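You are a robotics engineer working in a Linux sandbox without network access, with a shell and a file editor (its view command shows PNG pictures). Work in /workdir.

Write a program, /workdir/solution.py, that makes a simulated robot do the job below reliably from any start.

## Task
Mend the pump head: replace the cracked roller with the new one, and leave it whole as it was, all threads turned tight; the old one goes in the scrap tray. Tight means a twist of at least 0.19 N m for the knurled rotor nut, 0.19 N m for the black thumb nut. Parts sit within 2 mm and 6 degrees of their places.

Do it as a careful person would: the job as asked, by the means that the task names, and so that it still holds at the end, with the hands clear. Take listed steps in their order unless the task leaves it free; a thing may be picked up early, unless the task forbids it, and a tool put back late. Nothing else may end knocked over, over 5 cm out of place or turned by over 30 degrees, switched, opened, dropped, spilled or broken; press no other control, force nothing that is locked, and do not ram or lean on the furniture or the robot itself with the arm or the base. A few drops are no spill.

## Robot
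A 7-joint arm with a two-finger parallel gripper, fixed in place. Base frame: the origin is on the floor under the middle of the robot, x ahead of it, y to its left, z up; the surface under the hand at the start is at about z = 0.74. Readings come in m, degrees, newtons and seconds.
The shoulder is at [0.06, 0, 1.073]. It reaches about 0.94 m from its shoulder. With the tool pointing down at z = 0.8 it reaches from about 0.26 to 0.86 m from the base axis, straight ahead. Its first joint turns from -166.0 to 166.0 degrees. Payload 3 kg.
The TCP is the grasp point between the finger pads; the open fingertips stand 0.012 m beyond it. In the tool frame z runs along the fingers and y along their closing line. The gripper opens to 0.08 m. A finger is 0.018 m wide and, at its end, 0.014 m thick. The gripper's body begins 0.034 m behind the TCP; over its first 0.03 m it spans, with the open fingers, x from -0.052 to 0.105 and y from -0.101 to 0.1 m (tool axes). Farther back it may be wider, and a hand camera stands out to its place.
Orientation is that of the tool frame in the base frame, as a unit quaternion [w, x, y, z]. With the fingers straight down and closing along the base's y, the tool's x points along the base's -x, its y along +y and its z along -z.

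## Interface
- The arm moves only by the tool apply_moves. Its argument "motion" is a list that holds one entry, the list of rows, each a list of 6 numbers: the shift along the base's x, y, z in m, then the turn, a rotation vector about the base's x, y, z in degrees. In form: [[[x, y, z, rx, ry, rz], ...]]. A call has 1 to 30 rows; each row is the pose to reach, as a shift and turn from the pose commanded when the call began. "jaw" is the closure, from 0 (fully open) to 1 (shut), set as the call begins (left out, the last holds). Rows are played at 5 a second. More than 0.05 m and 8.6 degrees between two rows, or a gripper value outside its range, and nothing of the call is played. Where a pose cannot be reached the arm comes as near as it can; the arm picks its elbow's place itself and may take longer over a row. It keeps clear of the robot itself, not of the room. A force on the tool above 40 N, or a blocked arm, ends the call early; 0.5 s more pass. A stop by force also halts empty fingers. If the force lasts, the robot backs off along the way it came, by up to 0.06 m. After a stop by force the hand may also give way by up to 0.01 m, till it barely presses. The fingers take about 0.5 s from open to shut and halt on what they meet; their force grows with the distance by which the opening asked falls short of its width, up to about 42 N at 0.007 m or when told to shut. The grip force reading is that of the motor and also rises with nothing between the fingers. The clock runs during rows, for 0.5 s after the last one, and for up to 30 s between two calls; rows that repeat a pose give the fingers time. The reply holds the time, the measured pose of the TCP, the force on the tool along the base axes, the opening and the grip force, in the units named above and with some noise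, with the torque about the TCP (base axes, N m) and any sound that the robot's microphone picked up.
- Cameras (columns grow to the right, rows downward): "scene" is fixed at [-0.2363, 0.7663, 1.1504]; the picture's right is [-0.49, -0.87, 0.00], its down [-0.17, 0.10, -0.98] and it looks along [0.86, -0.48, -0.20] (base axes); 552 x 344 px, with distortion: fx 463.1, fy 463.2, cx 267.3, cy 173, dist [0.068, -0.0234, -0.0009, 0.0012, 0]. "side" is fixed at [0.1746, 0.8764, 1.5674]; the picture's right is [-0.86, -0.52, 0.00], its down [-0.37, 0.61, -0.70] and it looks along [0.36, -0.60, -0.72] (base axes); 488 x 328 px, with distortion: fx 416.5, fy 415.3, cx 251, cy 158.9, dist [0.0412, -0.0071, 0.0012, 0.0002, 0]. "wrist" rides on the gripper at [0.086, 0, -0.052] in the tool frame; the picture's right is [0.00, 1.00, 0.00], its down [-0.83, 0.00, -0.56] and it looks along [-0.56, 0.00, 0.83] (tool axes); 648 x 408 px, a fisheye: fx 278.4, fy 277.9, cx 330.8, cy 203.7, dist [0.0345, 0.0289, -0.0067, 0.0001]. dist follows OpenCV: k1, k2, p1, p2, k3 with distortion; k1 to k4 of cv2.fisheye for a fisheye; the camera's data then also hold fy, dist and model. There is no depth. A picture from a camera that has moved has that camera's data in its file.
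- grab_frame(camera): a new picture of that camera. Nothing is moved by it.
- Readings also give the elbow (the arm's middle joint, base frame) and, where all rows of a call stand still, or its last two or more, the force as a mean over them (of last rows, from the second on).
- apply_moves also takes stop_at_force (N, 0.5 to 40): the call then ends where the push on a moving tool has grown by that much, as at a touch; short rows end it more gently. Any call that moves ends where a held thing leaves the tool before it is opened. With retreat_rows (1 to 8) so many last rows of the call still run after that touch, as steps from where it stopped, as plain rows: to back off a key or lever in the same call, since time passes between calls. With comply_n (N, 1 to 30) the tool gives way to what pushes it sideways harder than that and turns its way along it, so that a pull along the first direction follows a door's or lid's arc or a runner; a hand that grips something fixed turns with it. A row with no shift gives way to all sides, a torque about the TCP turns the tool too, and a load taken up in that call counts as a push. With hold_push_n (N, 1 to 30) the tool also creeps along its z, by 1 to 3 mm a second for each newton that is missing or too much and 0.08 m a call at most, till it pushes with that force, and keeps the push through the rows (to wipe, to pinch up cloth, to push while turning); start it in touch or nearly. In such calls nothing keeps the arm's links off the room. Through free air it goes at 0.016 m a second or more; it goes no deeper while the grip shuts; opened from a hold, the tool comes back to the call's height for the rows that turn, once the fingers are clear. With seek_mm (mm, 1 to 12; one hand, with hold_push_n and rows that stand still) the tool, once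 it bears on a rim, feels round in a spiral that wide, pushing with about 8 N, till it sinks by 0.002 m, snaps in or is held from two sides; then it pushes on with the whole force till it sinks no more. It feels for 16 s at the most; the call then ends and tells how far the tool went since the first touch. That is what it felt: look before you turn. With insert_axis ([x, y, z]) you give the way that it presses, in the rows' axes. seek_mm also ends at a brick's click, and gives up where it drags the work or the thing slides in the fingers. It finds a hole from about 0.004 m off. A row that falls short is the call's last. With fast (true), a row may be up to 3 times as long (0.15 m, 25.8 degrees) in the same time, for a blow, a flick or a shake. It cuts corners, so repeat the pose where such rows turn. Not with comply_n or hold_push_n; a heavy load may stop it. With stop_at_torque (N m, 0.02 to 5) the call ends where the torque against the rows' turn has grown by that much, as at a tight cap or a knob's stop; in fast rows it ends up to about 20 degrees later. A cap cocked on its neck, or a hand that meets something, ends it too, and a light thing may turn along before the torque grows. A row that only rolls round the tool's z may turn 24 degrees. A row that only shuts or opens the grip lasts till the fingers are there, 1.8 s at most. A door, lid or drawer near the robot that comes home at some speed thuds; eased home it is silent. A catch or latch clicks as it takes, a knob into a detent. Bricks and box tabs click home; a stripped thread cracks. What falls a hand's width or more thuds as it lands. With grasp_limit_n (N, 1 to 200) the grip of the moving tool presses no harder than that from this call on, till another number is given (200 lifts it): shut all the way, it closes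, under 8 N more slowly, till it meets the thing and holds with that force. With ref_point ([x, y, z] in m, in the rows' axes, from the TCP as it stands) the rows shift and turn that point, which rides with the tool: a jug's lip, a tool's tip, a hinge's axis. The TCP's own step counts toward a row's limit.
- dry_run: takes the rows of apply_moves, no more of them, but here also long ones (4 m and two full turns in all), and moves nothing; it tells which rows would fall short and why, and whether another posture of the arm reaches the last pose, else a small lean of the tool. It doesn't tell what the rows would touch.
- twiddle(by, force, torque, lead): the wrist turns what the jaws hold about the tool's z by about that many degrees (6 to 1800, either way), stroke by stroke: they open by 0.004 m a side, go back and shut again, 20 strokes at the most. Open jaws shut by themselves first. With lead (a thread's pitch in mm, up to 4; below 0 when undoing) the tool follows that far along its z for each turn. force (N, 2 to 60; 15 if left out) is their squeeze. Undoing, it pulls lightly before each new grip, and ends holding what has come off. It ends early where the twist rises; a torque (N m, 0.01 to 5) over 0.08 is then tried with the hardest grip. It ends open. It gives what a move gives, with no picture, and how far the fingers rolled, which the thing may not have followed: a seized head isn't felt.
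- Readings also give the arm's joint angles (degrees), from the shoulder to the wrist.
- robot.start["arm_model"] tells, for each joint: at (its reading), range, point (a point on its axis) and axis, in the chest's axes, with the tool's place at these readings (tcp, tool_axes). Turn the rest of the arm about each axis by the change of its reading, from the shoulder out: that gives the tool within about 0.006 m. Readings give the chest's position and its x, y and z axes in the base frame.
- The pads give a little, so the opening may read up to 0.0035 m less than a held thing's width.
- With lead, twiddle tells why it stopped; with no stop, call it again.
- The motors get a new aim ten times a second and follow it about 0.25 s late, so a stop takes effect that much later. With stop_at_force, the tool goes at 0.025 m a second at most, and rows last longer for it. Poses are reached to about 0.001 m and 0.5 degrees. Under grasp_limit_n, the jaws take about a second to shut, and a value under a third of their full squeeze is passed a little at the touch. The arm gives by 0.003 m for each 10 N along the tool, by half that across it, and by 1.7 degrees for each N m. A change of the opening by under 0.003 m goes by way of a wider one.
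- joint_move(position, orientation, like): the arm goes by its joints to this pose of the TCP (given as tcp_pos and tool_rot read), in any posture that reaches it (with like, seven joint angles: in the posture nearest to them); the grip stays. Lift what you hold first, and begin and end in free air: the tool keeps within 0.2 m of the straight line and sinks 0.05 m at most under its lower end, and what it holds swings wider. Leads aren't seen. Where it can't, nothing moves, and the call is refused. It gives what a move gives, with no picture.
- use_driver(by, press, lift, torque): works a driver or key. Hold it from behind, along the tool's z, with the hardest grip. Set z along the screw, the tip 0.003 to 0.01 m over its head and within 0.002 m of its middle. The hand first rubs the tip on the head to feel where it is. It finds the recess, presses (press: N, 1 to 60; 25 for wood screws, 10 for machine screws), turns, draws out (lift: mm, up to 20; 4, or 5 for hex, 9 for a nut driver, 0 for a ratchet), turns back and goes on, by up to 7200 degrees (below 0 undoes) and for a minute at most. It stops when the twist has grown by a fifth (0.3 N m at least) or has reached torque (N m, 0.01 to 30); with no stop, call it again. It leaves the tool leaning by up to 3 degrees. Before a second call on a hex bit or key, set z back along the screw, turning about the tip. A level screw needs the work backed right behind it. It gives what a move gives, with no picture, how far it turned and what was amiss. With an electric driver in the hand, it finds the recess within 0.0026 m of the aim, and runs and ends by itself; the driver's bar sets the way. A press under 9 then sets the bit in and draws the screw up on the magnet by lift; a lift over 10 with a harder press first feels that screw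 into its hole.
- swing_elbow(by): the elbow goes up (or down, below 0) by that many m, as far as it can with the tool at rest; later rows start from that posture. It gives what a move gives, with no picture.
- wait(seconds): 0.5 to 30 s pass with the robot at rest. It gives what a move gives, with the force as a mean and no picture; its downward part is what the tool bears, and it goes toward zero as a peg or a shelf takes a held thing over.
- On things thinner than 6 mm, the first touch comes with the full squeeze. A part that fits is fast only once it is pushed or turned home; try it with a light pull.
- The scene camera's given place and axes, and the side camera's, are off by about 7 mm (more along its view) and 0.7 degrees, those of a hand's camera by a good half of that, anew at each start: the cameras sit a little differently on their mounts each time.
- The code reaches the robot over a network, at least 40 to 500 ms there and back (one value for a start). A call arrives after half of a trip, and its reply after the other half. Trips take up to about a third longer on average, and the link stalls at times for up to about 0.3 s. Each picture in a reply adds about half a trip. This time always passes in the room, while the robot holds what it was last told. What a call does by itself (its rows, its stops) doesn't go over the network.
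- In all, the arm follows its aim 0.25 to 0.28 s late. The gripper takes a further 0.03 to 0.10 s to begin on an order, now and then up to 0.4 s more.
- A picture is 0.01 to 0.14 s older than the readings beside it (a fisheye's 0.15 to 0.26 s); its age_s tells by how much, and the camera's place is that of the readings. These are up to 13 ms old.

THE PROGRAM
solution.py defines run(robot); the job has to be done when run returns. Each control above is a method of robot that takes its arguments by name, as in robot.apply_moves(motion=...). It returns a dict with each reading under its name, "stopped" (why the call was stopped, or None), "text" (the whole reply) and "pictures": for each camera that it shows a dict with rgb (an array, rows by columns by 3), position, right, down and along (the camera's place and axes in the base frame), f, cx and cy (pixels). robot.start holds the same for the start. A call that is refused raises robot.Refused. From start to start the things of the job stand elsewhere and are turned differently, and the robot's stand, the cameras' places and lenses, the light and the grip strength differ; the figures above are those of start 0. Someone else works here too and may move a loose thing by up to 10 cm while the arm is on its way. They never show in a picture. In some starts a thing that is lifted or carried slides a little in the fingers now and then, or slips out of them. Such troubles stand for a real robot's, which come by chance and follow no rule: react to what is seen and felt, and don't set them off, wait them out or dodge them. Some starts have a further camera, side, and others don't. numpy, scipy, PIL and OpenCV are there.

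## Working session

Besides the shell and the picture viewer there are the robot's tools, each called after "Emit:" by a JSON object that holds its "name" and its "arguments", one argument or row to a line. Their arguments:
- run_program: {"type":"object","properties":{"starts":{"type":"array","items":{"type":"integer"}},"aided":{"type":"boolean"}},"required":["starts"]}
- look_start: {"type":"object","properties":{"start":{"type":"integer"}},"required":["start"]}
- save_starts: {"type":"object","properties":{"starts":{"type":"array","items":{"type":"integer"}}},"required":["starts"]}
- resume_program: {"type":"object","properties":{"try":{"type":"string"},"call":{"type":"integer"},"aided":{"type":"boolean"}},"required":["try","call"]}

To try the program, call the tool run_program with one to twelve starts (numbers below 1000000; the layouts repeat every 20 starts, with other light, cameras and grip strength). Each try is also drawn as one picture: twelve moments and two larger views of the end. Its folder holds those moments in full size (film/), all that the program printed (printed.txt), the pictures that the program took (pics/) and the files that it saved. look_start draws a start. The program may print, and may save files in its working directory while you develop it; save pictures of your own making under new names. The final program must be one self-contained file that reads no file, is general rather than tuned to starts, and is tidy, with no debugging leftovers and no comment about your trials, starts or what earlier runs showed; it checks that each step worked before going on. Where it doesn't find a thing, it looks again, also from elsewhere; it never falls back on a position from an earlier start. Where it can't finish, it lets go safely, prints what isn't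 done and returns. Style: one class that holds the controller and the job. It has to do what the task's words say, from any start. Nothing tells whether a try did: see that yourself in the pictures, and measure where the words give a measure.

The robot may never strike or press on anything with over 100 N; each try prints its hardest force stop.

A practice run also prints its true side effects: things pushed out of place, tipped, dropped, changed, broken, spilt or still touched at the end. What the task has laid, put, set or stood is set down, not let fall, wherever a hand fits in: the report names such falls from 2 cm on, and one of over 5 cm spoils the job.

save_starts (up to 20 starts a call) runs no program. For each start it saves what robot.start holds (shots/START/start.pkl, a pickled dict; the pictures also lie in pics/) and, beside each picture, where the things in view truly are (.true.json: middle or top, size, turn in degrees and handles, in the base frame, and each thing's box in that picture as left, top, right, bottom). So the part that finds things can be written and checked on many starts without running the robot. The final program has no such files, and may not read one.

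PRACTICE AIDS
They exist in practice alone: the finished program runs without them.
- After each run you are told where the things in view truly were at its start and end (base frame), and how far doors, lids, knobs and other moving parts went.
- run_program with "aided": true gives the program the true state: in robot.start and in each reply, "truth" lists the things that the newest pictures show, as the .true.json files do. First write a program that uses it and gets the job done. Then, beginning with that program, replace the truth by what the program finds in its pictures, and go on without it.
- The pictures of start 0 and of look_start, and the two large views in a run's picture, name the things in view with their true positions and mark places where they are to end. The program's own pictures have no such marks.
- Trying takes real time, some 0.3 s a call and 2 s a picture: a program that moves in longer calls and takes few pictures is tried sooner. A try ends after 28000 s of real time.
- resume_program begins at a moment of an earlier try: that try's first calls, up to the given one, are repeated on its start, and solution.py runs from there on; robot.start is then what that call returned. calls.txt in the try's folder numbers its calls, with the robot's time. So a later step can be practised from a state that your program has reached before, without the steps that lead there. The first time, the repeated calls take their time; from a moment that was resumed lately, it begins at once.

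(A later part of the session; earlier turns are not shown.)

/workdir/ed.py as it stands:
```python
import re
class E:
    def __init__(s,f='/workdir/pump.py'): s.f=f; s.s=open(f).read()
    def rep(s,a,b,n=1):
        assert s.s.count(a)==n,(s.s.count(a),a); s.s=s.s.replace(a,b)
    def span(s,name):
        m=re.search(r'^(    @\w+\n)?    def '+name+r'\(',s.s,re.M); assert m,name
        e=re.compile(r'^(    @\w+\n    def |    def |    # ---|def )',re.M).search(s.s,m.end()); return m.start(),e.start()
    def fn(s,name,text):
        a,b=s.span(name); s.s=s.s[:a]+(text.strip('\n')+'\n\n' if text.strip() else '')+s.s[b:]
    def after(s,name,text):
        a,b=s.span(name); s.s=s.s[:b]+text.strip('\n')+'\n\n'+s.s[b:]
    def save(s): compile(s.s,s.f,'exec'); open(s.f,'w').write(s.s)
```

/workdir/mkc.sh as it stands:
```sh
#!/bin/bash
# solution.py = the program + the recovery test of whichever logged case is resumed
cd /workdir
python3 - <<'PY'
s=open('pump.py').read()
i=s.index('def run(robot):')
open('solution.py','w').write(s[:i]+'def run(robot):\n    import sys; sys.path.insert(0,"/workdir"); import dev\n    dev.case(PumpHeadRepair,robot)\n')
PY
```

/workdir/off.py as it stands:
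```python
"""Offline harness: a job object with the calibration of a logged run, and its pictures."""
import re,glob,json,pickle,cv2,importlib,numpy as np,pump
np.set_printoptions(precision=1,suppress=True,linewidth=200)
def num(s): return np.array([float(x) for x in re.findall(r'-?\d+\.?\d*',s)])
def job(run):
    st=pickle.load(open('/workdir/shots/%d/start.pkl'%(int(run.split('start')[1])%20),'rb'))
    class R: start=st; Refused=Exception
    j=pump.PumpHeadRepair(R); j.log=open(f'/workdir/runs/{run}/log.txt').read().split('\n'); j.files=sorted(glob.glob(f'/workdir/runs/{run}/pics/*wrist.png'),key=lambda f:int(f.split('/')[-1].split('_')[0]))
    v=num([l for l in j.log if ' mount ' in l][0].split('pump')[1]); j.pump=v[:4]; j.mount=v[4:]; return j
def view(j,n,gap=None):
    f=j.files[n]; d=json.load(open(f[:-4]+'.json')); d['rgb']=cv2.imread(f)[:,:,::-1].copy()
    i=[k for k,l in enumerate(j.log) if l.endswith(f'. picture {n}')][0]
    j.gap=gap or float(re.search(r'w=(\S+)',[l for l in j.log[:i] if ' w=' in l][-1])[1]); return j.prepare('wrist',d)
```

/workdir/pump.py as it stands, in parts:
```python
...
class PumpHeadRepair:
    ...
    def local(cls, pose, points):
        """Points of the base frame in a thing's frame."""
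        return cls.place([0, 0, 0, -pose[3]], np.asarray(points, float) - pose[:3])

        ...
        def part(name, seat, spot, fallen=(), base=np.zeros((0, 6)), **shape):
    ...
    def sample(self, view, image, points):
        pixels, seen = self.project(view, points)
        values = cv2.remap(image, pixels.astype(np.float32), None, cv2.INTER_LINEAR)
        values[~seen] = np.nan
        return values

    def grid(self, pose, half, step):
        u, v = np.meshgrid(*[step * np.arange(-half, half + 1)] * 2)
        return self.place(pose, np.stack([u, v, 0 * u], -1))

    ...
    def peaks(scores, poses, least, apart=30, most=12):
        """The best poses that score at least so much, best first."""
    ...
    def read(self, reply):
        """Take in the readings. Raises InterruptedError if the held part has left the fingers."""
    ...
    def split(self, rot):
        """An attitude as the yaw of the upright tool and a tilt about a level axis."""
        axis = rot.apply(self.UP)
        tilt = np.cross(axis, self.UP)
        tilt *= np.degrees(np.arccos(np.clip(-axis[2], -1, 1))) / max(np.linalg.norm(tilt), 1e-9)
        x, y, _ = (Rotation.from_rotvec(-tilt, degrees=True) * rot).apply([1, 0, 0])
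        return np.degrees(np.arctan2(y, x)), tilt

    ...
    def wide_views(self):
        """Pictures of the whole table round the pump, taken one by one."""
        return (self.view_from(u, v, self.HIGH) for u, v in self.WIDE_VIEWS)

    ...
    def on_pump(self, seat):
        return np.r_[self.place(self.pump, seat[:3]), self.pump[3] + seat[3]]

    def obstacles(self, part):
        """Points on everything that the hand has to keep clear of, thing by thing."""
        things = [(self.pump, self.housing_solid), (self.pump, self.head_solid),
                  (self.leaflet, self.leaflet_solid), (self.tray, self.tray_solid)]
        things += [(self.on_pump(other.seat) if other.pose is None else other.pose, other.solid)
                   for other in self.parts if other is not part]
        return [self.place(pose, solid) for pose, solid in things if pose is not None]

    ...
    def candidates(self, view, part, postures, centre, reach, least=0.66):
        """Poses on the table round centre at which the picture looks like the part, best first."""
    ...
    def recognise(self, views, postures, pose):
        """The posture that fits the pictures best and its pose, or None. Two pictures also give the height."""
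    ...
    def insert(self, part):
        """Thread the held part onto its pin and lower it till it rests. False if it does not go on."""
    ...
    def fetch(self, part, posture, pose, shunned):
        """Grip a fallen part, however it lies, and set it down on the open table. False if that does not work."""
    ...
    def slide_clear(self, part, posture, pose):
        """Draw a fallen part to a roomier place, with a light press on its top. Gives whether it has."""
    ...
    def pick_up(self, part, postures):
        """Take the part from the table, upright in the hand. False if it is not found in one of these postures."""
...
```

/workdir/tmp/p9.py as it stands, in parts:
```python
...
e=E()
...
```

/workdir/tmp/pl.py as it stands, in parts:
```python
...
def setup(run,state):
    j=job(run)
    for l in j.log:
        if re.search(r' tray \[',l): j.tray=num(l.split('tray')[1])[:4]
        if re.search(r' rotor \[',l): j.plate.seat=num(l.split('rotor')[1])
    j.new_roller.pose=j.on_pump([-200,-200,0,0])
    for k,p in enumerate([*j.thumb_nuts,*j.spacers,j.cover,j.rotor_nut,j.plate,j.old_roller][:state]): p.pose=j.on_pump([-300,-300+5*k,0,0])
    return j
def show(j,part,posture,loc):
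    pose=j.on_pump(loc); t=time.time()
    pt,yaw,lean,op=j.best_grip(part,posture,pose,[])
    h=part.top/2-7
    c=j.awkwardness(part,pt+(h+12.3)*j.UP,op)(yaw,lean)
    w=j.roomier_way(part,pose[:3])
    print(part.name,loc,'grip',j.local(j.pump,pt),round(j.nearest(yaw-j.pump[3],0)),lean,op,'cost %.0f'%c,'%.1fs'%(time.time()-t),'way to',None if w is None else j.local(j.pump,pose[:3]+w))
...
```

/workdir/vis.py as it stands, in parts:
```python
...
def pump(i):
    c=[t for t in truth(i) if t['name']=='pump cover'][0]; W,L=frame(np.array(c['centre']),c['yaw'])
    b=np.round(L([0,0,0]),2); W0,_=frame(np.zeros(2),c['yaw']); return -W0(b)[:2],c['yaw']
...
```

```bash
cd /workdir && cat > tmp/edge.py <<'P'
import sys; sys.path.insert(0,'/workdir')
from off import *
j=job('050_start197')
ns=[int(l.split()[-1]) for l in j.log if '. picture' in l and 404<=int(l.split()[0])<=414]
ims=[]
for n in ns:
    v=view(j,n)
    g=j.grid(j.on_pump([0,-30,73,0]),250,0.4)
    im=np.nan_to_num(j.sample(v,v['rgb'],g)).astype(np.uint8)[...,::-1].copy()
    for vv,c in((-74,(0,0,255)),(-70,(0,255,0))):
        r=int((vv+30)/0.4+250); im[r,::4]=c
    for uu in(-89,89): im[::4,int(uu/0.4+250)]=(0,0,255)
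    ims.append(im[::-1])
cv2.imwrite('tmp/e.png',np.hstack(ims))
P
python3 tmp/edge.py; awk '$1>=414 && $1<=455' runs/050_start197/log.txt | awk '/> fetch/{on=1} on{print} /< fetch/{on=0}' | grep -E "jaw|TOUCH" | cut -c1-150
```

```text
 418  875.0     . apply 7 {'jaw': 0.58} [ -1.2 -65.  214.8] j7=-35 F=[-0.6  0.4 -0.6] Mz=-0.01 w=33.9   
 420  883.7     . apply 17 {'stop_at_force': 3} [ -1.4 -64.7 102.9] j7=-34 F=[0.7 0.8 0.3] Mz=0.01 w=33.9 r 8: TOUCH  
 435  916.1     . apply 7 {'jaw': 0.63} [ -1.4 -63.7 215.3] j7=-5 F=[ 0.2  0.3 -0.4] Mz=0.03 w=30.0   
 437  924.9     . apply 17 {'stop_at_force': 3} [ -1.9 -63.8 102.9] j7=-5 F=[-0.6 -0.5 -0.6] Mz=0.02 w=30.0 r 8: TOUCH  
 452  957.2     . apply 8 {'jaw': 0.63} [ -2.3 -61.  214.6] j7=-52 F=[-0.9 -0.6 -0.5] Mz=0.0 w=30.0   
 454  966.0     . apply 17 {'stop_at_force': 3} [ -2.1 -60.4 102.5] j7=-68 F=[-1.   0.4  1.7] Mz=0.07 w=30.0 r 8: TOUCH  
```

View /workdir/tmp/e.png

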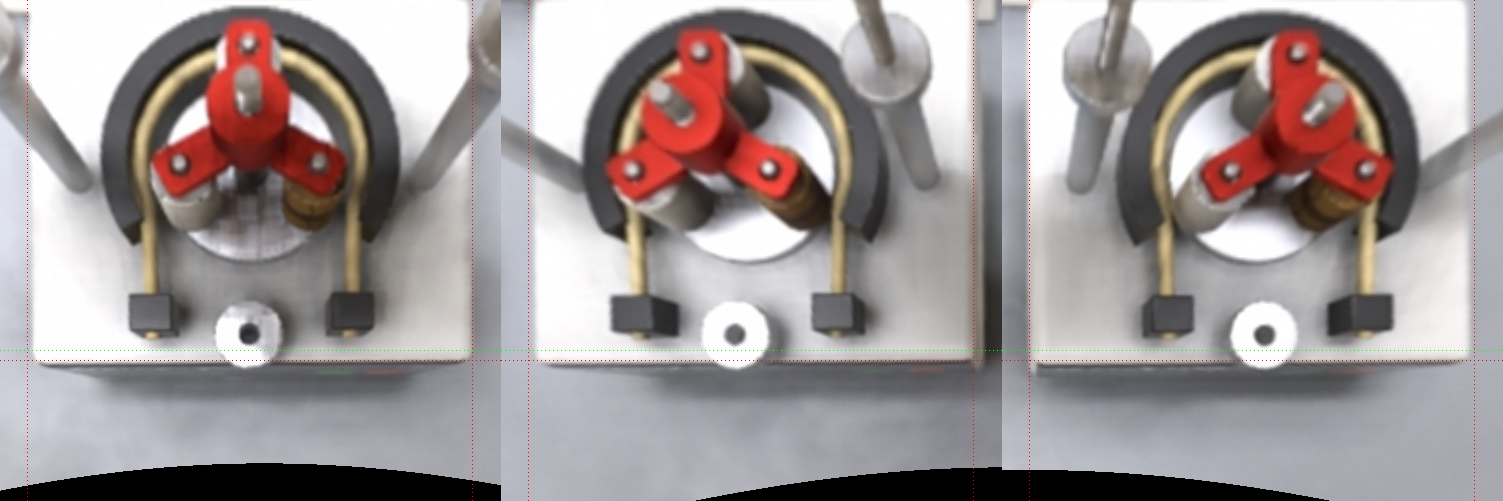

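```bash
cd /workdir && python3 - <<'P'
from ed import E
e=E()
e.rep("product(self.SLANTS, (0, -4, 4, -7, 7))","product(self.SLANTS, (0, -4, 4, -7, 7, -10, 10))")
e.fn('roomier_way','''
    def roomier_way(self, part, foot):
        """The short, free and level way from foot to the place with the most room, or None if it gains little."""
        ways = np.vstack(self.grid([0, 0, 0, self.pump[3]], 10, 2))
        paths = foot + ways[:, None] * np.linspace(0, 1, 7)[:, None]
        walls = [thing[(thing[:, 2] > foot[2] + 7) & (np.hypot(*(thing - foot).T[:2]) < 80), :2]
                 for thing in self.obstacles(part)]
        room = np.array([np.linalg.norm(paths[..., None, :2] - wall, axis=-1).min(-1, initial=40) for wall in walls])
        worth = np.log1p(room).sum(0)
        allowed = room.min(axis=(0, 2)) > room[:, 0, 0].min() - 2
        height = foot[2] - self.pump[2]
        if height > self.DECK / 2:   # near the deck's edge, the fingers can stand out over it
            where = abs(self.local(self.pump, paths)[..., :2])
            worth += where[..., 1] / 30
            allowed &= (where[:, -1] + 5 < self.HOUSING).all(1) & (height < self.DECK + 25)
        gain = (worth[:, -1] - worth[:, 0] - np.linalg.norm(ways, axis=1) / 500) * allowed
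        return ways[gain.argmax()] if gain.max() > 0.1 else None
''')
e.rep('''        return list(filter(possible, self.peaks(*map(np.vstack, zip(*maps)), least)))''',
'''        scores, poses = map(np.vstack, zip(*maps))
        return list(filter(possible, self.peaks(scores * ~self.taken(part, poses), poses, least)))''')
e.rep(''' < self.STRETCH + 110 and not self.taken(part, pose))''',''' < self.STRETCH + 110)''')
e.fn('taken','''
    def taken(self, part, points):
        """Whether another part, large enough to be mistaken for this one, is known to stand at each point."""
        near = [np.linalg.norm(points[..., :2] - other.pose[:2], axis=-1) < 15 for other in self.parts
                if other is not part and other.pose is not None and other.radius > part.radius / 2]
        return np.any(near, axis=0)
''')
e.fn('dislodge','''
    def dislodge(self, part, find):
        """Bring a fallen part to the open table, or make room round it, for as long as find shows it."""
        last, shunned = part.pose, []
        for attempt in range(13):
            found = find(part)
            if found is None:
                return
            posture, pose = found
            if np.hypot(*(pose - last)[:2]) > 4:
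                last, shunned = pose, []
            if not (attempt % 2 and self.slide_clear(part, posture, pose)) and self.fetch(part, posture, pose, shunned):
                return
            if posture is None and attempt >= 6:
                return
        raise RuntimeError(f"the {part.name} lies on the pump where the fingers cannot get at it")
''')
e.rep('''f"the {part.name} is lost or lies where the fingers cannot get at it"''','''f"the {part.name} is lost"''')
e.save()
P
awk 'length>120' pump.py; python3 tmp/pl.py; cat >> tmp/pl.py <<'P'
j=setup('050_start197',5)
for loc in ([-1.1,-64.2,73,0],[-2.8,-54.8,73,0]): show(j,j.rotor_nut,j.rotor_nut,loc)
P
python3 tmp/pl.py | tail -2
cat > tmp/adj.py <<'P'
import sys; sys.path.insert(0,'/workdir')
from off import *
j=job('050_start180')
j.thumb_nuts[0].pose=np.array([397,283,j.pump[2],0.])
for l in j.log:
    if '< free_spot thumb' in l: print(l)
for k,other in enumerate(([397,283],[419,300])):
  j.thumb_nuts[0].pose=np.array([*other,j.pump[2],0.]); p=j.thumb_nuts[1]
  for n in [int(l.split()[-1]) for l in j.log if '. picture' in l and 204<int(l.split()[0])<=232]:
    v=view(j,n); c=j.candidates(v,p,p.postures,j.pump,480)
    print(n,[(x[:2],(lambda f:f and (f[0].lying,f[1][:2]))(j.recognise([v],p.postures,x))) for x in c])
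P
python3 tmp/adj.py
```

```text
rotor nut [-15, -52, 73, 0] grip [-15.  -56.   79.5] -90 0 33.6 cost 422 0.9s way to [ -1. -68.  73.]
rotor nut [0, -52, 73, 0] grip [  0.  -52.   79.5] 90 0 29.6 cost 318 0.9s way to [  0. -68.  73.]
rotor nut [0, -68, 73, 0] grip [  0.  -75.   79.5] -90 0 33.6 cost 177 0.9s way to None
rotor nut [15, -62, 73, 0] grip [ 12.4 -71.7  79.5] -105 0 33.6 cost 220 1.0s way to [  1. -68.  73.]
rotor nut [62, -55, 73, 0] grip [ 64.8 -57.8  79.5] -45 -15 33.6 cost 195 1.0s way to [ 82. -67.  73.]
rotor nut [70, 55, 73, 0] grip [70.  55.  79.5] -135 15 33.6 cost 102 1.0s way to [70. 67. 73.]
spacer [14, -63.5, 73, 0] grip [ 14.  -70.5  77. ] 90 45 24 cost 576 1.4s way to [  0.  -67.5  73. ]
spacer [0, -68, 73, 0] grip [ -0. -72.  77.] 90 45 24 cost 404 1.4s way to None
spacer [60, -65, 73, 0] grip [ 63.9 -66.   77. ] 165 45 24 cost 532 1.4s way to [ 80. -69.  73.]
spacer [148.2, -79.7, 4.5, 0] grip [152.1 -80.7   8.5] -15 0 24 cost 287 1.2s way to [168.2 -69.7   4.5]
rotor plate [8, -57, 73, 54] grip [ 21.8 -88.1  81.5] -66 0 24 cost 98 1.1s way to [ -0. -67.  73.]
rotor plate [0, -68, 73, 30] grip [ -0.  -98.   81.5] -90 0 24 cost 0 1.1s way to None
rotor nut [-1.1, -64.2, 73, 0] grip [ -1.1 -74.2  79.5] -90 0 33.6 cost 193 0.9s way to [  0.9 -68.2  73. ]
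rotor nut [-2.8, -54.8, 73, 0] grip [ -2.8 -54.8  79.5] -90 0 29.6 cost 398 0.9s way to [ -0.8 -68.8  73. ]
  54   79.3   < free_spot thumb nut = [417.5 298.7 739.5 314.9] cpu 0.1
 118  213.3   < free_spot thumb nut = [466.2 247.  739.5 314.9] cpu 0.1
32 [(array([318.4, 751.8]), None), (array([375.4, 814.8]), None), (array([423.4, 733.8]), None), (array([448.9, 757.8]), None)]
33 [(array([316.9, 751.8]), None), (array([373.9, 816.3]), None), (array([421.9, 733.8]), None), (array([681.4, 600.3]), None), (array([454.9, 763.8]), None)]
34 [(array([264.4, 712.8]), None), (array([420.4, 298.8]), (False, array([418.8, 300. ])))]
35 [(array([261.4, 700.8]), None), (array([397.9, 727.8]), None), (array([367.9, 813.3]), None)]
36 [(array([271.9, 708.3]), None), (array([310.9, 750.3]), None), (array([661.9, 640.8]), (False, array([660.3, 638. ]))), (array([372.4, 816.3]), None), (array([418.9, 733.8]), None)]
37 [(array([315.4, 756.3]), None), (array([426.4, 741.3]), None), (array([409.9, 787.8]), None)]
38 [(array([271.9, 720.3]), None), (array([408.4, 789.3]), (True, array([410.4, 796.5])))]
39 [(array([405.4, 792.3]), (True, array([405.6, 802.7])))]
40 [(array([418.9, 300.3]), (False, array([418.3, 299.7]))), (array([406.9, 795.3]), (True, array([411.8, 803.5])))]
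32 [(array([318.4, 751.8]), None), (array([375.4, 814.8]), None), (array([423.4, 733.8]), None), (array([448.9, 757.8]), None)]
33 [(array([316.9, 751.8]), None), (array([373.9, 816.3]), None), (array([421.9, 733.8]), None), (array([681.4, 600.3]), None), (array([454.9, 763.8]), None)]
34 [(array([264.4, 712.8]), None), (array([397.9, 283.8]), (False, array([397.1, 283.2])))]
35 [(array([261.4, 700.8]), None), (array([397.9, 727.8]), None), (array([367.9, 813.3]), None)]
36 [(array([271.9, 708.3]), None), (array([310.9, 750.3]), None), (array([661.9, 640.8]), (False, array([660.3, 638. ]))), (array([372.4, 816.3]), None), (array([418.9, 733.8]), None)]
37 [(array([315.4, 756.3]), None), (array([426.4, 741.3]), None), (array([409.9, 787.8]), None)]
38 [(array([271.9, 720.3]), None), (array([408.4, 789.3]), (True, array([410.4, 796.5])))]
39 [(array([405.4, 792.3]), (True, array([405.6, 802.7])))]
40 [(array([396.4, 283.8]), (False, array([396.7, 282.9]))), (array([406.9, 795.3]), (True, array([411.8, 803.5])))]
```

```bash
cd /workdir && python3 - <<'P'
from ed import E
e=E()
e.rep('''                for first, view in zip(self.first_views, self.wide_views()):
                    yield from [(pose, 40) for pose in self.candidates(view, part, postures, self.pump, 480)
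                                if not self.candidates(first, part, postures, pose, 9, least=0.5)][:2]
''','''                new = []
                for first, view in zip(self.first_views, self.wide_views()):
                    new += [(pose, 40) for pose in self.candidates(view, part, postures, self.pump, 480)
                            if not self.candidates(first, part, postures, pose, 9, least=0.5)][:2]
                yield from sorted(new, key=lambda guess: np.hypot(*(guess[0] - part.pose)[:2]))
''')
e.rep('''        The place where it was last known comes first, then wide views of the table. A part that has been lost
        is not among the look-alikes that the first wide views showed already.''','''        The place where it was last known comes first, then the nearest in wide views of the table. A part that
        has been lost is not among the look-alikes that the first wide views showed already.''')
e.save()
P
cp pump.py old/pump_v14.py; printf '050_start180 195\n050_start197 312\n' > cases.txt; ./mkc.sh
```

```text
(no output)
```

Emit:
{"name": "resume_program", "arguments": {
  "try": "050_start180",
  "call": 195,
  "aided": true
}}

```text
start 180: the program ran to its end; ended at 473 s after 57 calls; force stops 0; side effects: none; picture: runs/051_start180/film.png
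truly, at the start (base frame, m): roller middle [0.634, 0.464, 0.831], turned -45.0 degrees; roller middle [0.59, 0.452, 0.831], turned -45.0 degrees; roller middle [0.463, 0.345, 0.753], turned 147.0 degrees; rotor plate middle [0.619, 0.449, 0.853], turned -45.0 degrees; pump cover middle [0.615, 0.445, 0.899], turned -45.0 degrees; nylon spacer middle [0.566, 0.494, 0.897], turned -45.0 degrees; nylon spacer middle [0.664, 0.397, 0.897], turned -45.0 degrees; knurled rotor nut middle [0.615, 0.445, 0.868], turned -45.0 degrees; black thumb nut middle [0.566, 0.494, 0.907], turned -45.0 degrees; black thumb nut middle [0.664, 0.397, 0.907], turned -45.0 degrees; cracked roller middle [0.622, 0.42, 0.831], turned -45.0 degrees; scrap top [0.702, 0.193, 0.744], turned -57.0 degrees
truly, at the end (base frame, m): roller middle [0.634, 0.464, 0.831], turned -46.0 degrees; roller middle [0.591, 0.453, 0.831], turned -46.0 degrees; roller middle [0.463, 0.345, 0.753], turned 147.0 degrees; rotor plate middle [0.619, 0.449, 0.853], turned -46.0 degrees; pump cover middle [0.616, 0.446, 0.899], turned -45.0 degrees; nylon spacer middle [0.567, 0.495, 0.897], turned -45.0 degrees; nylon spacer middle [0.664, 0.397, 0.897], turned -45.0 degrees; knurled rotor nut middle [0.615, 0.446, 0.868], turned -46.0 degrees; black thumb nut middle [0.419, 0.3, 0.746], turned 43.0 degrees; black thumb nut middle [0.465, 0.245, 0.746], turned 165.0 degrees; cracked roller middle [0.622, 0.421, 0.831], turned -46.0 degrees; scrap top [0.702, 0.193, 0.744], turned -57.0 degrees; roller pump middle [0.615, 0.446, 0.826], turned -46.0 degrees; scrap tray middle [0.702, 0.193, 0.751], turned -57.0 degrees
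case 050_start180 195 367.1
RECOVERED thumb nut
```

Emit:
{"name": "resume_program", "arguments": {
  "try": "050_start197",
  "call": 312,
  "aided": true
}}

```text
start 197: the program ran to its end; ended at 960 s after 138 calls; force stops 0; side effects: none; picture: runs/052_start197/film.png
truly, at the start (base frame, m): roller middle [0.626, -0.17, 0.831], turned -90.0 degrees; roller middle [0.587, -0.147, 0.831], turned -90.0 degrees; roller middle [0.583, 0.072, 0.757], turned -120.0 degrees; rotor plate middle [0.605, -0.17, 0.853], turned -90.0 degrees; pump cover middle [0.6, -0.17, 0.899], turned -90.0 degrees; nylon spacer middle [0.6, -0.101, 0.897], turned -90.0 degrees; nylon spacer middle [0.6, -0.239, 0.897], turned -90.0 degrees; knurled rotor nut middle [0.6, -0.17, 0.868], turned -90.0 degrees; black thumb nut middle [0.6, -0.101, 0.907], turned -90.0 degrees; black thumb nut middle [0.6, -0.239, 0.907], turned -90.0 degrees; cracked roller middle [0.587, -0.192, 0.831], turned -90.0 degrees; scrap top [0.543, -0.452, 0.744], turned -74.0 degrees; roller pump middle [0.6, -0.17, 0.826], turned -90.0 degrees
truly, at the end (base frame, m): roller middle [0.625, -0.17, 0.831], turned -89.0 degrees; roller middle [0.586, -0.148, 0.831], turned -89.0 degrees; roller middle [0.583, 0.072, 0.757], turned -120.0 degrees; rotor plate middle [0.604, -0.17, 0.853], turned -90.0 degrees; pump cover middle [0.383, 0.013, 0.751], turned -89.0 degrees; nylon spacer middle [0.356, -0.273, 0.744], turned -90.0 degrees; nylon spacer middle [0.355, -0.348, 0.744], turned -89.0 degrees; knurled rotor nut middle [0.4, -0.431, 0.746], turned 130.0 degrees; black thumb nut middle [0.357, -0.134, 0.746], turned 135.0 degrees; black thumb nut middle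 [0.354, -0.204, 0.746], turned 118.0 degrees; cracked roller middle [0.587, -0.192, 0.831], turned -89.0 degrees; scrap top [0.543, -0.452, 0.744], turned -74.0 degrees; scrap tray middle [0.543, -0.452, 0.751], turned -74.0 degrees; roller pump middle [0.599, -0.17, 0.826], turned -90.0 degrees
case 050_start197 312 613.0
RECOVERED rotor nut
```

```bash
cd /workdir && cp old/pump_v11.py solution.py; for r in $(ls -t runs | head -2); do grep -E "< (fetch|slide_clear|grasp|stand_up)|T (find|approach)" runs/$r/log.txt | sed -E 's/ +/ /g' | cut -c1-130; echo; done
```

```text
 9 624.1 T find_on_pump rotor nut rotor nut [-12.2 -46.8 78.9] err [-0.3 0.1 0.1] tilt 0
 16 651.9 < fetch rotor nut rotor nut = False cpu 1.4
 26 665.2 T find_on_pump rotor nut rotor nut [-12.3 -46.7 79.1] err [-0.2 0.3 0.3] tilt 0
 30 689.7 < slide_clear rotor nut rotor nut = True cpu 0.9
 40 702.7 T find_on_pump rotor nut rotor nut [ -6.8 -56.7 79.1] err [-0.2 0.7 0.3] tilt 0
 48 732.4 < fetch rotor nut rotor nut = False cpu 1.5
 58 745.8 T find_on_pump rotor nut rotor nut [ -6.9 -56.7 79. ] err [-0.1 0.8 0.2] tilt 0
 62 771.2 < slide_clear rotor nut rotor nut = True cpu 0.9
 72 784.2 T find_on_pump rotor nut rotor nut [ -0.4 -62.3 78.9] err [0.3 0.3 0.1] tilt 0
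 79 812.3 < fetch rotor nut rotor nut = False cpu 1.5
 89 825.3 T find_on_pump rotor nut rotor nut [ -0.4 -61.8 78.8] err [0.3 0.3 0. ] tilt 0
 94 852.3 < slide_clear rotor nut rotor nut = True cpu 1.0
 104 865.5 T find_on_pump rotor nut rotor nut [ -0.1 -65.5 79.2] err [-0.4 -0. 0.4] tilt 0
 119 919.0 < fetch rotor nut rotor nut = True cpu 1.7
 128 937.3 T approach rotor nut rotor nut [ 255.5 -190.8 0. ] err [-0.2 0.8 -0.8] tilt 0
 131 945.0 < grasp rotor nut = True cpu 0.0

 47 450.6 T approach thumb nut thumb nut [ -35.9 -269.3 0. ] err [ 0.9 0.2 -0.5] tilt 0
 50 458.2 < grasp thumb nut = True cpu 0.0
```

```bash
cd /workdir; cmp solution.py old/pump_v11.py && echo "solution = v11"; cmp pump.py old/pump_v14.py && echo "pump = v14"; ls -t runs | head -3; awk 'length>120' pump.py; diff old/pump_v11.py pump.py | grep -c '^[<>]'
```

```text
solution = v11
pump = v14
052_start197
051_start180
050_start181
271
```

```bash
cd /workdir && diff old/pump_v11.py pump.py | grep -v '^<' | grep -v '^---' | cut -c1-125 | head -260; python3 - <<'P'
import re,ast
s=open('/workdir/pump.py').read()
for n in re.findall(r'    def (\w+)\(',s)+re.findall(r'\b([A-Z_]{3,})\b(?=[ ,=])',s):
    if len(re.findall(r'\b'+n+r'\b',s))<2: print('unused',n)
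names=set(re.findall(r'    def (\w+)\(',s))|set(re.findall(r'self\.(\w+)(?=[^=\n]*\s=\s)',s))|set(re.findall(r'\b[A-Z_]{2,}\b',s))
print('undefined',set(re.findall(r'self\.(\w+)',s))-names)
P
```

```text
7c7
> from itertools import chain, product
34d33
36a36
>     SLANTS = (0, -15, 15, -30, 30, 45)   # leans at which the hand reaches for a fallen part
40c40,41
>     DECK, POST, STUD_TOP, SHAFT_TOP, PIN_TOP, PIN_CIRCLE = 73, 69, 172.5, 132.7, 111.5, 26
>     HOUSING = (89, 74)     # half its width and depth
55c56,58
>         self.before = []   # pictures of the pump from before the current part was moved
>         self.vacant = []   # places that look changed since then, but where the part is not
>         self.was_seated = True   # whether those pictures show the part on its seat
117,120c120,125
>         rotor = [self.ring(0, 0, 35, 0, 78), self.ring(0, 0, 4, 0, self.SHAFT_TOP, 8)]
>         tube = [self.ring(0, 0, 41, 0, 86, 36, (-20, 205)), *(self.box(39 * s, -33, 2, 17, 0, 86, 0) for s in both)]
>         posts = [self.ring(self.POST * s, 0, radius, 0, top, 16)
>                  for s in both for radius, top in ((12, 148), (3, self.STUD_TOP))]
>         self.head_solid = np.vstack([clamps, race, *rotor, *tube, *posts])[:, [0, 1, 5]]
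>         self.housing_solid = self.box(0, 0, *self.HOUSING, 0, self.DECK, 0, 24)[:, [0, 1, 5]]
528a534,540
>     def touch_down(self, point):
>         """Come down closely on point. Gives the reason of a stop, as at a touch on the way, or None."""
>         stop = self.go(point + 30 * self.UP, step=4, stop_at_force=3)
>         if not stop:
>             self.align(point)
>         return stop or self.lower(point[2], step=2, force=3)
> 
538c550,551
>         """Open or shut the fingers. Gives the reason of a stop, which leaves them halted on their way, or None."""
>         return self.play([[0] * 6] * 2, opening)
547c560,561
>         things = [(self.pump, self.housing_solid), (self.pump, self.head_solid),
>                   (self.leaflet, self.leaflet_solid), (self.tray, self.tray_solid)]
555c569
>         It may also take a shift of the TCP from point. The shunned pairs of yaw and lean have failed there before.
571,575c585,589
>         def cost(yaw, lean, shift=0):
>             axes = self.attitude(yaw, lean).as_matrix()
>             wrist = point - 207 * axes[:, 2]
>             rooms = [room((thing - shift) @ axes) for thing in things]
>             crowding = sum(max(12 - gap, 0) + 2 * max(-gap, 0) + 10 * (gap < 1) for gap in rooms)
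579c593
>             bend = np.degrees(np.arcsin(axes[:, 2] @ outward / distance)) - (distance - 150) / 13
707,710c721,725
>     def taken(self, part, points):
>         """Whether another part, large enough to be mistaken for this one, is known to stand at each point."""
>         near = [np.linalg.norm(points[..., :2] - other.pose[:2], axis=-1) < 15 for other in self.parts
>                 if other is not part and other.pose is not None and other.radius > part.radius / 2]
>         return np.any(near, axis=0)
720c735
>                     and np.hypot(*(pose[:2] - self.shoulder[:2])) < self.STRETCH + 110)
726c741,742
>         scores, poses = map(np.vstack, zip(*maps))
>         return list(filter(possible, self.peaks(scores * ~self.taken(part, poses), poses, least)))
740,741c756,757
>         The place where it was last known comes first, then the nearest in wide views of the table. A part that
>         has been lost is not among the look-alikes that the first wide views showed already.
748a765
>                 new = []
750,751c767,769
>                     new += [(pose, 40) for pose in self.candidates(view, part, postures, self.pump, 480)
>                             if not self.candidates(first, part, postures, pose, 9, least=0.5)][:2]
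>                 yield from sorted(new, key=lambda guess: np.hypot(*(guess[0] - part.pose)[:2]))
771a790,805
>     def newcomer(self, views, part, rough):
>         """The posture and pose near rough whose outline shows in these pictures, but not in those before. Or None."""
>         def novelty(found):
>             now, before = (self.fit(pictures, found[0].outline, found[1], (0, 1), (3, 2))[1]
>                            for pictures in (views, self.before))
>             return now - before
> 
>         fits = []
>         for posture in part.postures:
>             scores, poses = zip(*(self.match(view, posture.marks, part.channel, part.floor, rough, 18, 1.5,
>                                              range(0, posture.period or 1, 10)) for view in views))
>             fits += [self.recognise(views, part.postures, pose)
>                      for pose in self.peaks(np.mean(scores, axis=0), poses[0], 0.3, apart=4, most=3)]
>         fits = [found for found in fits if found and found[1][2] > self.pump[2] + self.DECK - 5]
>         return max((found for found in fits if novelty(found) > 0.3), key=novelty, default=None)
> 
773c807,810
>         """Posture and pose of a part that has fallen on the pump, where pictures differ from those before. Or None.
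> 
>         The posture is None, and the pose a rough one, where the part's outline is not recognised.
>         """
785c822
>         tops = (scores == ndimage.maximum_filter(scores, 5)) & (scores > 0.18) & resting & ~(emptied & self.was_seated)
788,790c825,827
>         u, v, z = points[tops][scores[tops].argmax()] - half
>         rough = self.on_pump([u, v, max(z, self.DECK), 0])
>         return self.newcomer(views, part, rough) or (None, rough)
793c830
>         """No posture and a rough pose for a part in the pump's shadow, where a picture differs from before. Or None."""
798c835
>             in_sight = ((abs(level) - 2 > self.HOUSING) & (np.sign(level) * eye > self.HOUSING)).any(-1)
800,802c837,840
>         for middle in self.peaks(ndimage.gaussian_filter(scores, part.width / 4), self.place(self.pump, points), 0.35):
>             if not self.taken(part, middle) and all(np.hypot(*(middle - pose[:3])[:2]) > 18 for pose in self.vacant):
>                 return None, np.r_[middle[:2], self.pump[2:]]
>         return None
830c868,869
>                 pin = pins[order[2]] + self.ring(0, 0, 3, 0, self.PIN_TOP, 8)[:, [0, 1, 5]]
>                 self.head_solid = np.vstack([self.head_solid, pins[order[0]] + rim, pins[order[1]] + rim, pin])
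849,850c888
>         if not self.set_jaws(0) and self.grips(part):
1074,1075c1112,1123
>     def handles(self, part, posture, pose):
>         """Ways to grip a fallen part, whose posture may be unknown.
> 
>         Each gives a point, the tool's yaw, the width there, and the fingertips' height over the point for a good hold.
>         """
>         lying = posture is not None and posture.lying
>         middle = pose[:3] + (part.width if lying else part.top) / 2 * self.UP
>         if lying:
>             return [(middle, pose[3] + turn + back, width, height) for back in (0, 180)
>                     for turn, width, height in ((0, part.width, -3), (90, max(part.top, 12), part.width / 2 - 9))]
>         width, height = (np.hypot(part.width, part.top), -7) if posture is None else (part.width, part.top / 2 - 7)
>         round_grips = [(middle, yaw, width, height) for yaw in self.pump[3] + self.YAWS]
1077,1090c1125,1149
>             return round_grips
>         if posture is None:
>             u, v, _ = self.local(self.pump, middle)
>             pose, = self.peaks(*self.match(self.view_from(u, v + 50), part.marks, part.channel, part.floor, middle,
>                                            12, 1.5, range(0, 120, 5)), 0, most=1)
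>         arm_grips = [(self.place([*pose[:2], middle[2], yaw], [30, 0, 0]), yaw + back, 16, -7)
>                      for yaw in pose[3] + np.arange(0, 360, 120) for back in (0, 180)]
>         return arm_grips + round_grips * (posture is part)
> 
>     def best_grip(self, part, posture, pose, shunned):
>         """The point, yaw, lean and opening with which the fingers get best at a fallen part."""
>         grips = []
>         for point, yaw, width, height in self.handles(part, posture, pose):
>             for play, risk in ((8, 0), (4, 25)):
>                 awkward = self.awkwardness(part, point + (height + self.FINGERTIP) * self.UP, width + play, shunned)
>                 for lean, off in product(self.SLANTS, (0, -4, 4, -7, 7, -10, 10)):
>                     shift = self.place([0, 0, 0, yaw], [off, 0, 0])
>                     cost = np.mean([awkward(yaw, lean, shift + above * self.UP) for above in (0, 12)])
>                     grips.append((cost + (40 + abs(lean)) * (lean != 0) + risk + off ** 2,
>                                   point + shift, yaw, lean, width + play))
>         return min(grips, key=lambda grip: grip[0])[1:]
> 
>     def fetch(self, part, posture, pose, shunned):
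>         """Grip a fallen part, however it lies, and set it down on the open table. False if that does not work."""
>         middle, yaw, lean, opening = self.best_grip(part, posture, pose, shunned)
1095,1096c1154,1155
>         self.travel(middle, self.attitude(yaw, lean), opening=opening)
>         if self.touch_down(middle + 5 * self.UP):
1100,1103c1159,1193
>         if self.set_jaws(0) or self.gap < 5:
>             self.vacant.append(pose)
>         elif self.lift_out(part):
>             shunned.clear()
>             self.hold(part, np.r_[self.tcp - (part.radius + 16) * self.UP, 0], lean)
>             # A lying part, gripped by its sides or by its ends, comes to lie along the way that the hand will lean.
>             yaws = axis + np.array((0, 180) if self.grips(part) else (90, 270))
>             self.park(self.stance(part, part.home[:3] + 16.5 * self.UP, yaws, (lean,))[0])
>             return True
>         else:
>             self.lower(middle[2] + 5, step=3, force=3)
>         self.set_jaws(opening)
>         return False
> 
>     def roomier_way(self, part, foot):
>         """The short, free and level way from foot to the place with the most room, or None if it gains little."""
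>         ways = np.vstack(self.grid([0, 0, 0, self.pump[3]], 10, 2))
>         paths = foot + ways[:, None] * np.linspace(0, 1, 7)[:, None]
>         walls = [thing[(thing[:, 2] > foot[2] + 7) & (np.hypot(*(thing - foot).T[:2]) < 80), :2]
>                  for thing in self.obstacles(part)]
>         room = np.array([np.linalg.norm(paths[..., None, :2] - wall, axis=-1).min(-1, initial=40) for wall in walls])
>         worth = np.log1p(room).sum(0)
>         allowed = room.min(axis=(0, 2)) > room[:, 0, 0].min() - 2
>         height = foot[2] - self.pump[2]
>         if height > self.DECK / 2:   # near the deck's edge, the fingers can stand out over it
>             where = abs(self.local(self.pump, paths)[..., :2])
>             worth += where[..., 1] / 30
>             allowed &= (where[:, -1] + 5 < self.HOUSING).all(1) & (height < self.DECK + 25)
>         gain = (worth[:, -1] - worth[:, 0] - np.linalg.norm(ways, axis=1) / 500) * allowed
>         return ways[gain.argmax()] if gain.max() > 0.1 else None
> 
>     def slide_clear(self, part, posture, pose):
>         """Draw a fallen part to a roomier place, with a light press on its top. Gives whether it has."""
>         way = self.roomier_way(part, pose[:3])
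>         if way is None:
1105,1109c1195,1207
>         top = pose[:3] + (part.width if posture and posture.lying else part.top) * self.UP
>         awkward, presses = self.awkwardness(part, top, 0), []
>         for yaw, lean, along, across in product(self.pump[3] + self.YAWS, self.SLANTS, (0, -5, 5), (0, -10, 10)):
>             edge = self.attitude(yaw, lean).apply([-9 * np.sign(lean), across, self.FINGERTIP])
>             shift = self.place([0, 0, 0, yaw], [along, 0, 0]) - edge
>             cost = awkward(yaw, lean, shift) + awkward(yaw, lean, shift + way)
>             presses.append((cost + (40 + abs(lean)) * (lean != 0) + along ** 2 + abs(across), top + shift, yaw, lean))
>         _, point, yaw, lean = min(presses, key=lambda press: press[0])
>         self.travel(point, self.attitude(yaw, lean), opening=0)
>         if not self.touch_down(point - 8 * self.UP) or self.tcp[2] > point[2] + 10:
>             return False
>         self.play([np.r_[share * way, 0, 0, 0] for share in np.r_[0, np.linspace(0, 1, 15)]],
>                   hold_push_n=3, insert_axis=[0, 0, -1])
1117c1215
>             self.fetch(part, posture, part.pose, shunned)
1201a1300,1301
>             if len(shunned) % 3 == 2 and part is not self.cover and self.slide_clear(part, posture, part.pose):
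>                 shunned.clear()
1203a1304,1319
>     def dislodge(self, part, find):
>         """Bring a fallen part to the open table, or make room round it, for as long as find shows it."""
>         last, shunned = part.pose, []
>         for attempt in range(13):
>             found = find(part)
>             if found is None:
>                 return
>             posture, pose = found
>             if np.hypot(*(pose - last)[:2]) > 4:
>                 last, shunned = pose, []
>             if not (attempt % 2 and self.slide_clear(part, posture, pose)) and self.fetch(part, posture, pose, shunned):
>                 return
>             if posture is None and attempt >= 6:
>                 return
>         raise RuntimeError(f"the {part.name} lies on the pump where the fingers cannot get at it")
> 
1208,1213c1324,1326
>         for find in (self.find_on_pump, self.find_by_pump, self.find_on_pump):
>             if part is not self.cover:
>                 self.dislodge(part, find)
1216c1329
>         raise RuntimeError(f"the {part.name} is lost")
1224c1337,1338
>         self.before, self.vacant, self.was_seated = self.photograph(), [], True
>         raised = 0
1247c1361,1362
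>         self.before, self.vacant, self.was_seated = self.photograph(), [part.pose], False
>         raised, missing = None, False
1262c1377
>                 fast = False
unused __init__
unused INTER_CUBIC
undefined set()
```

```bash
cd /workdir && python3 - <<'P'
from ed import E
e=E()
e.rep("if missing or not self.pick_up(part, [part]):","if missing or part.pose is None or not self.pick_up(part, [part]):")
e.save()
P
cp pump.py old/pump_v15.py && cp pump.py solution.py && awk 'length>120' solution.py; grep -nE "open\(|import dev|truth|/workdir" solution.py; tail -3 solution.py
```

```text
def run(robot):
    PumpHeadRepair(robot).run()
```

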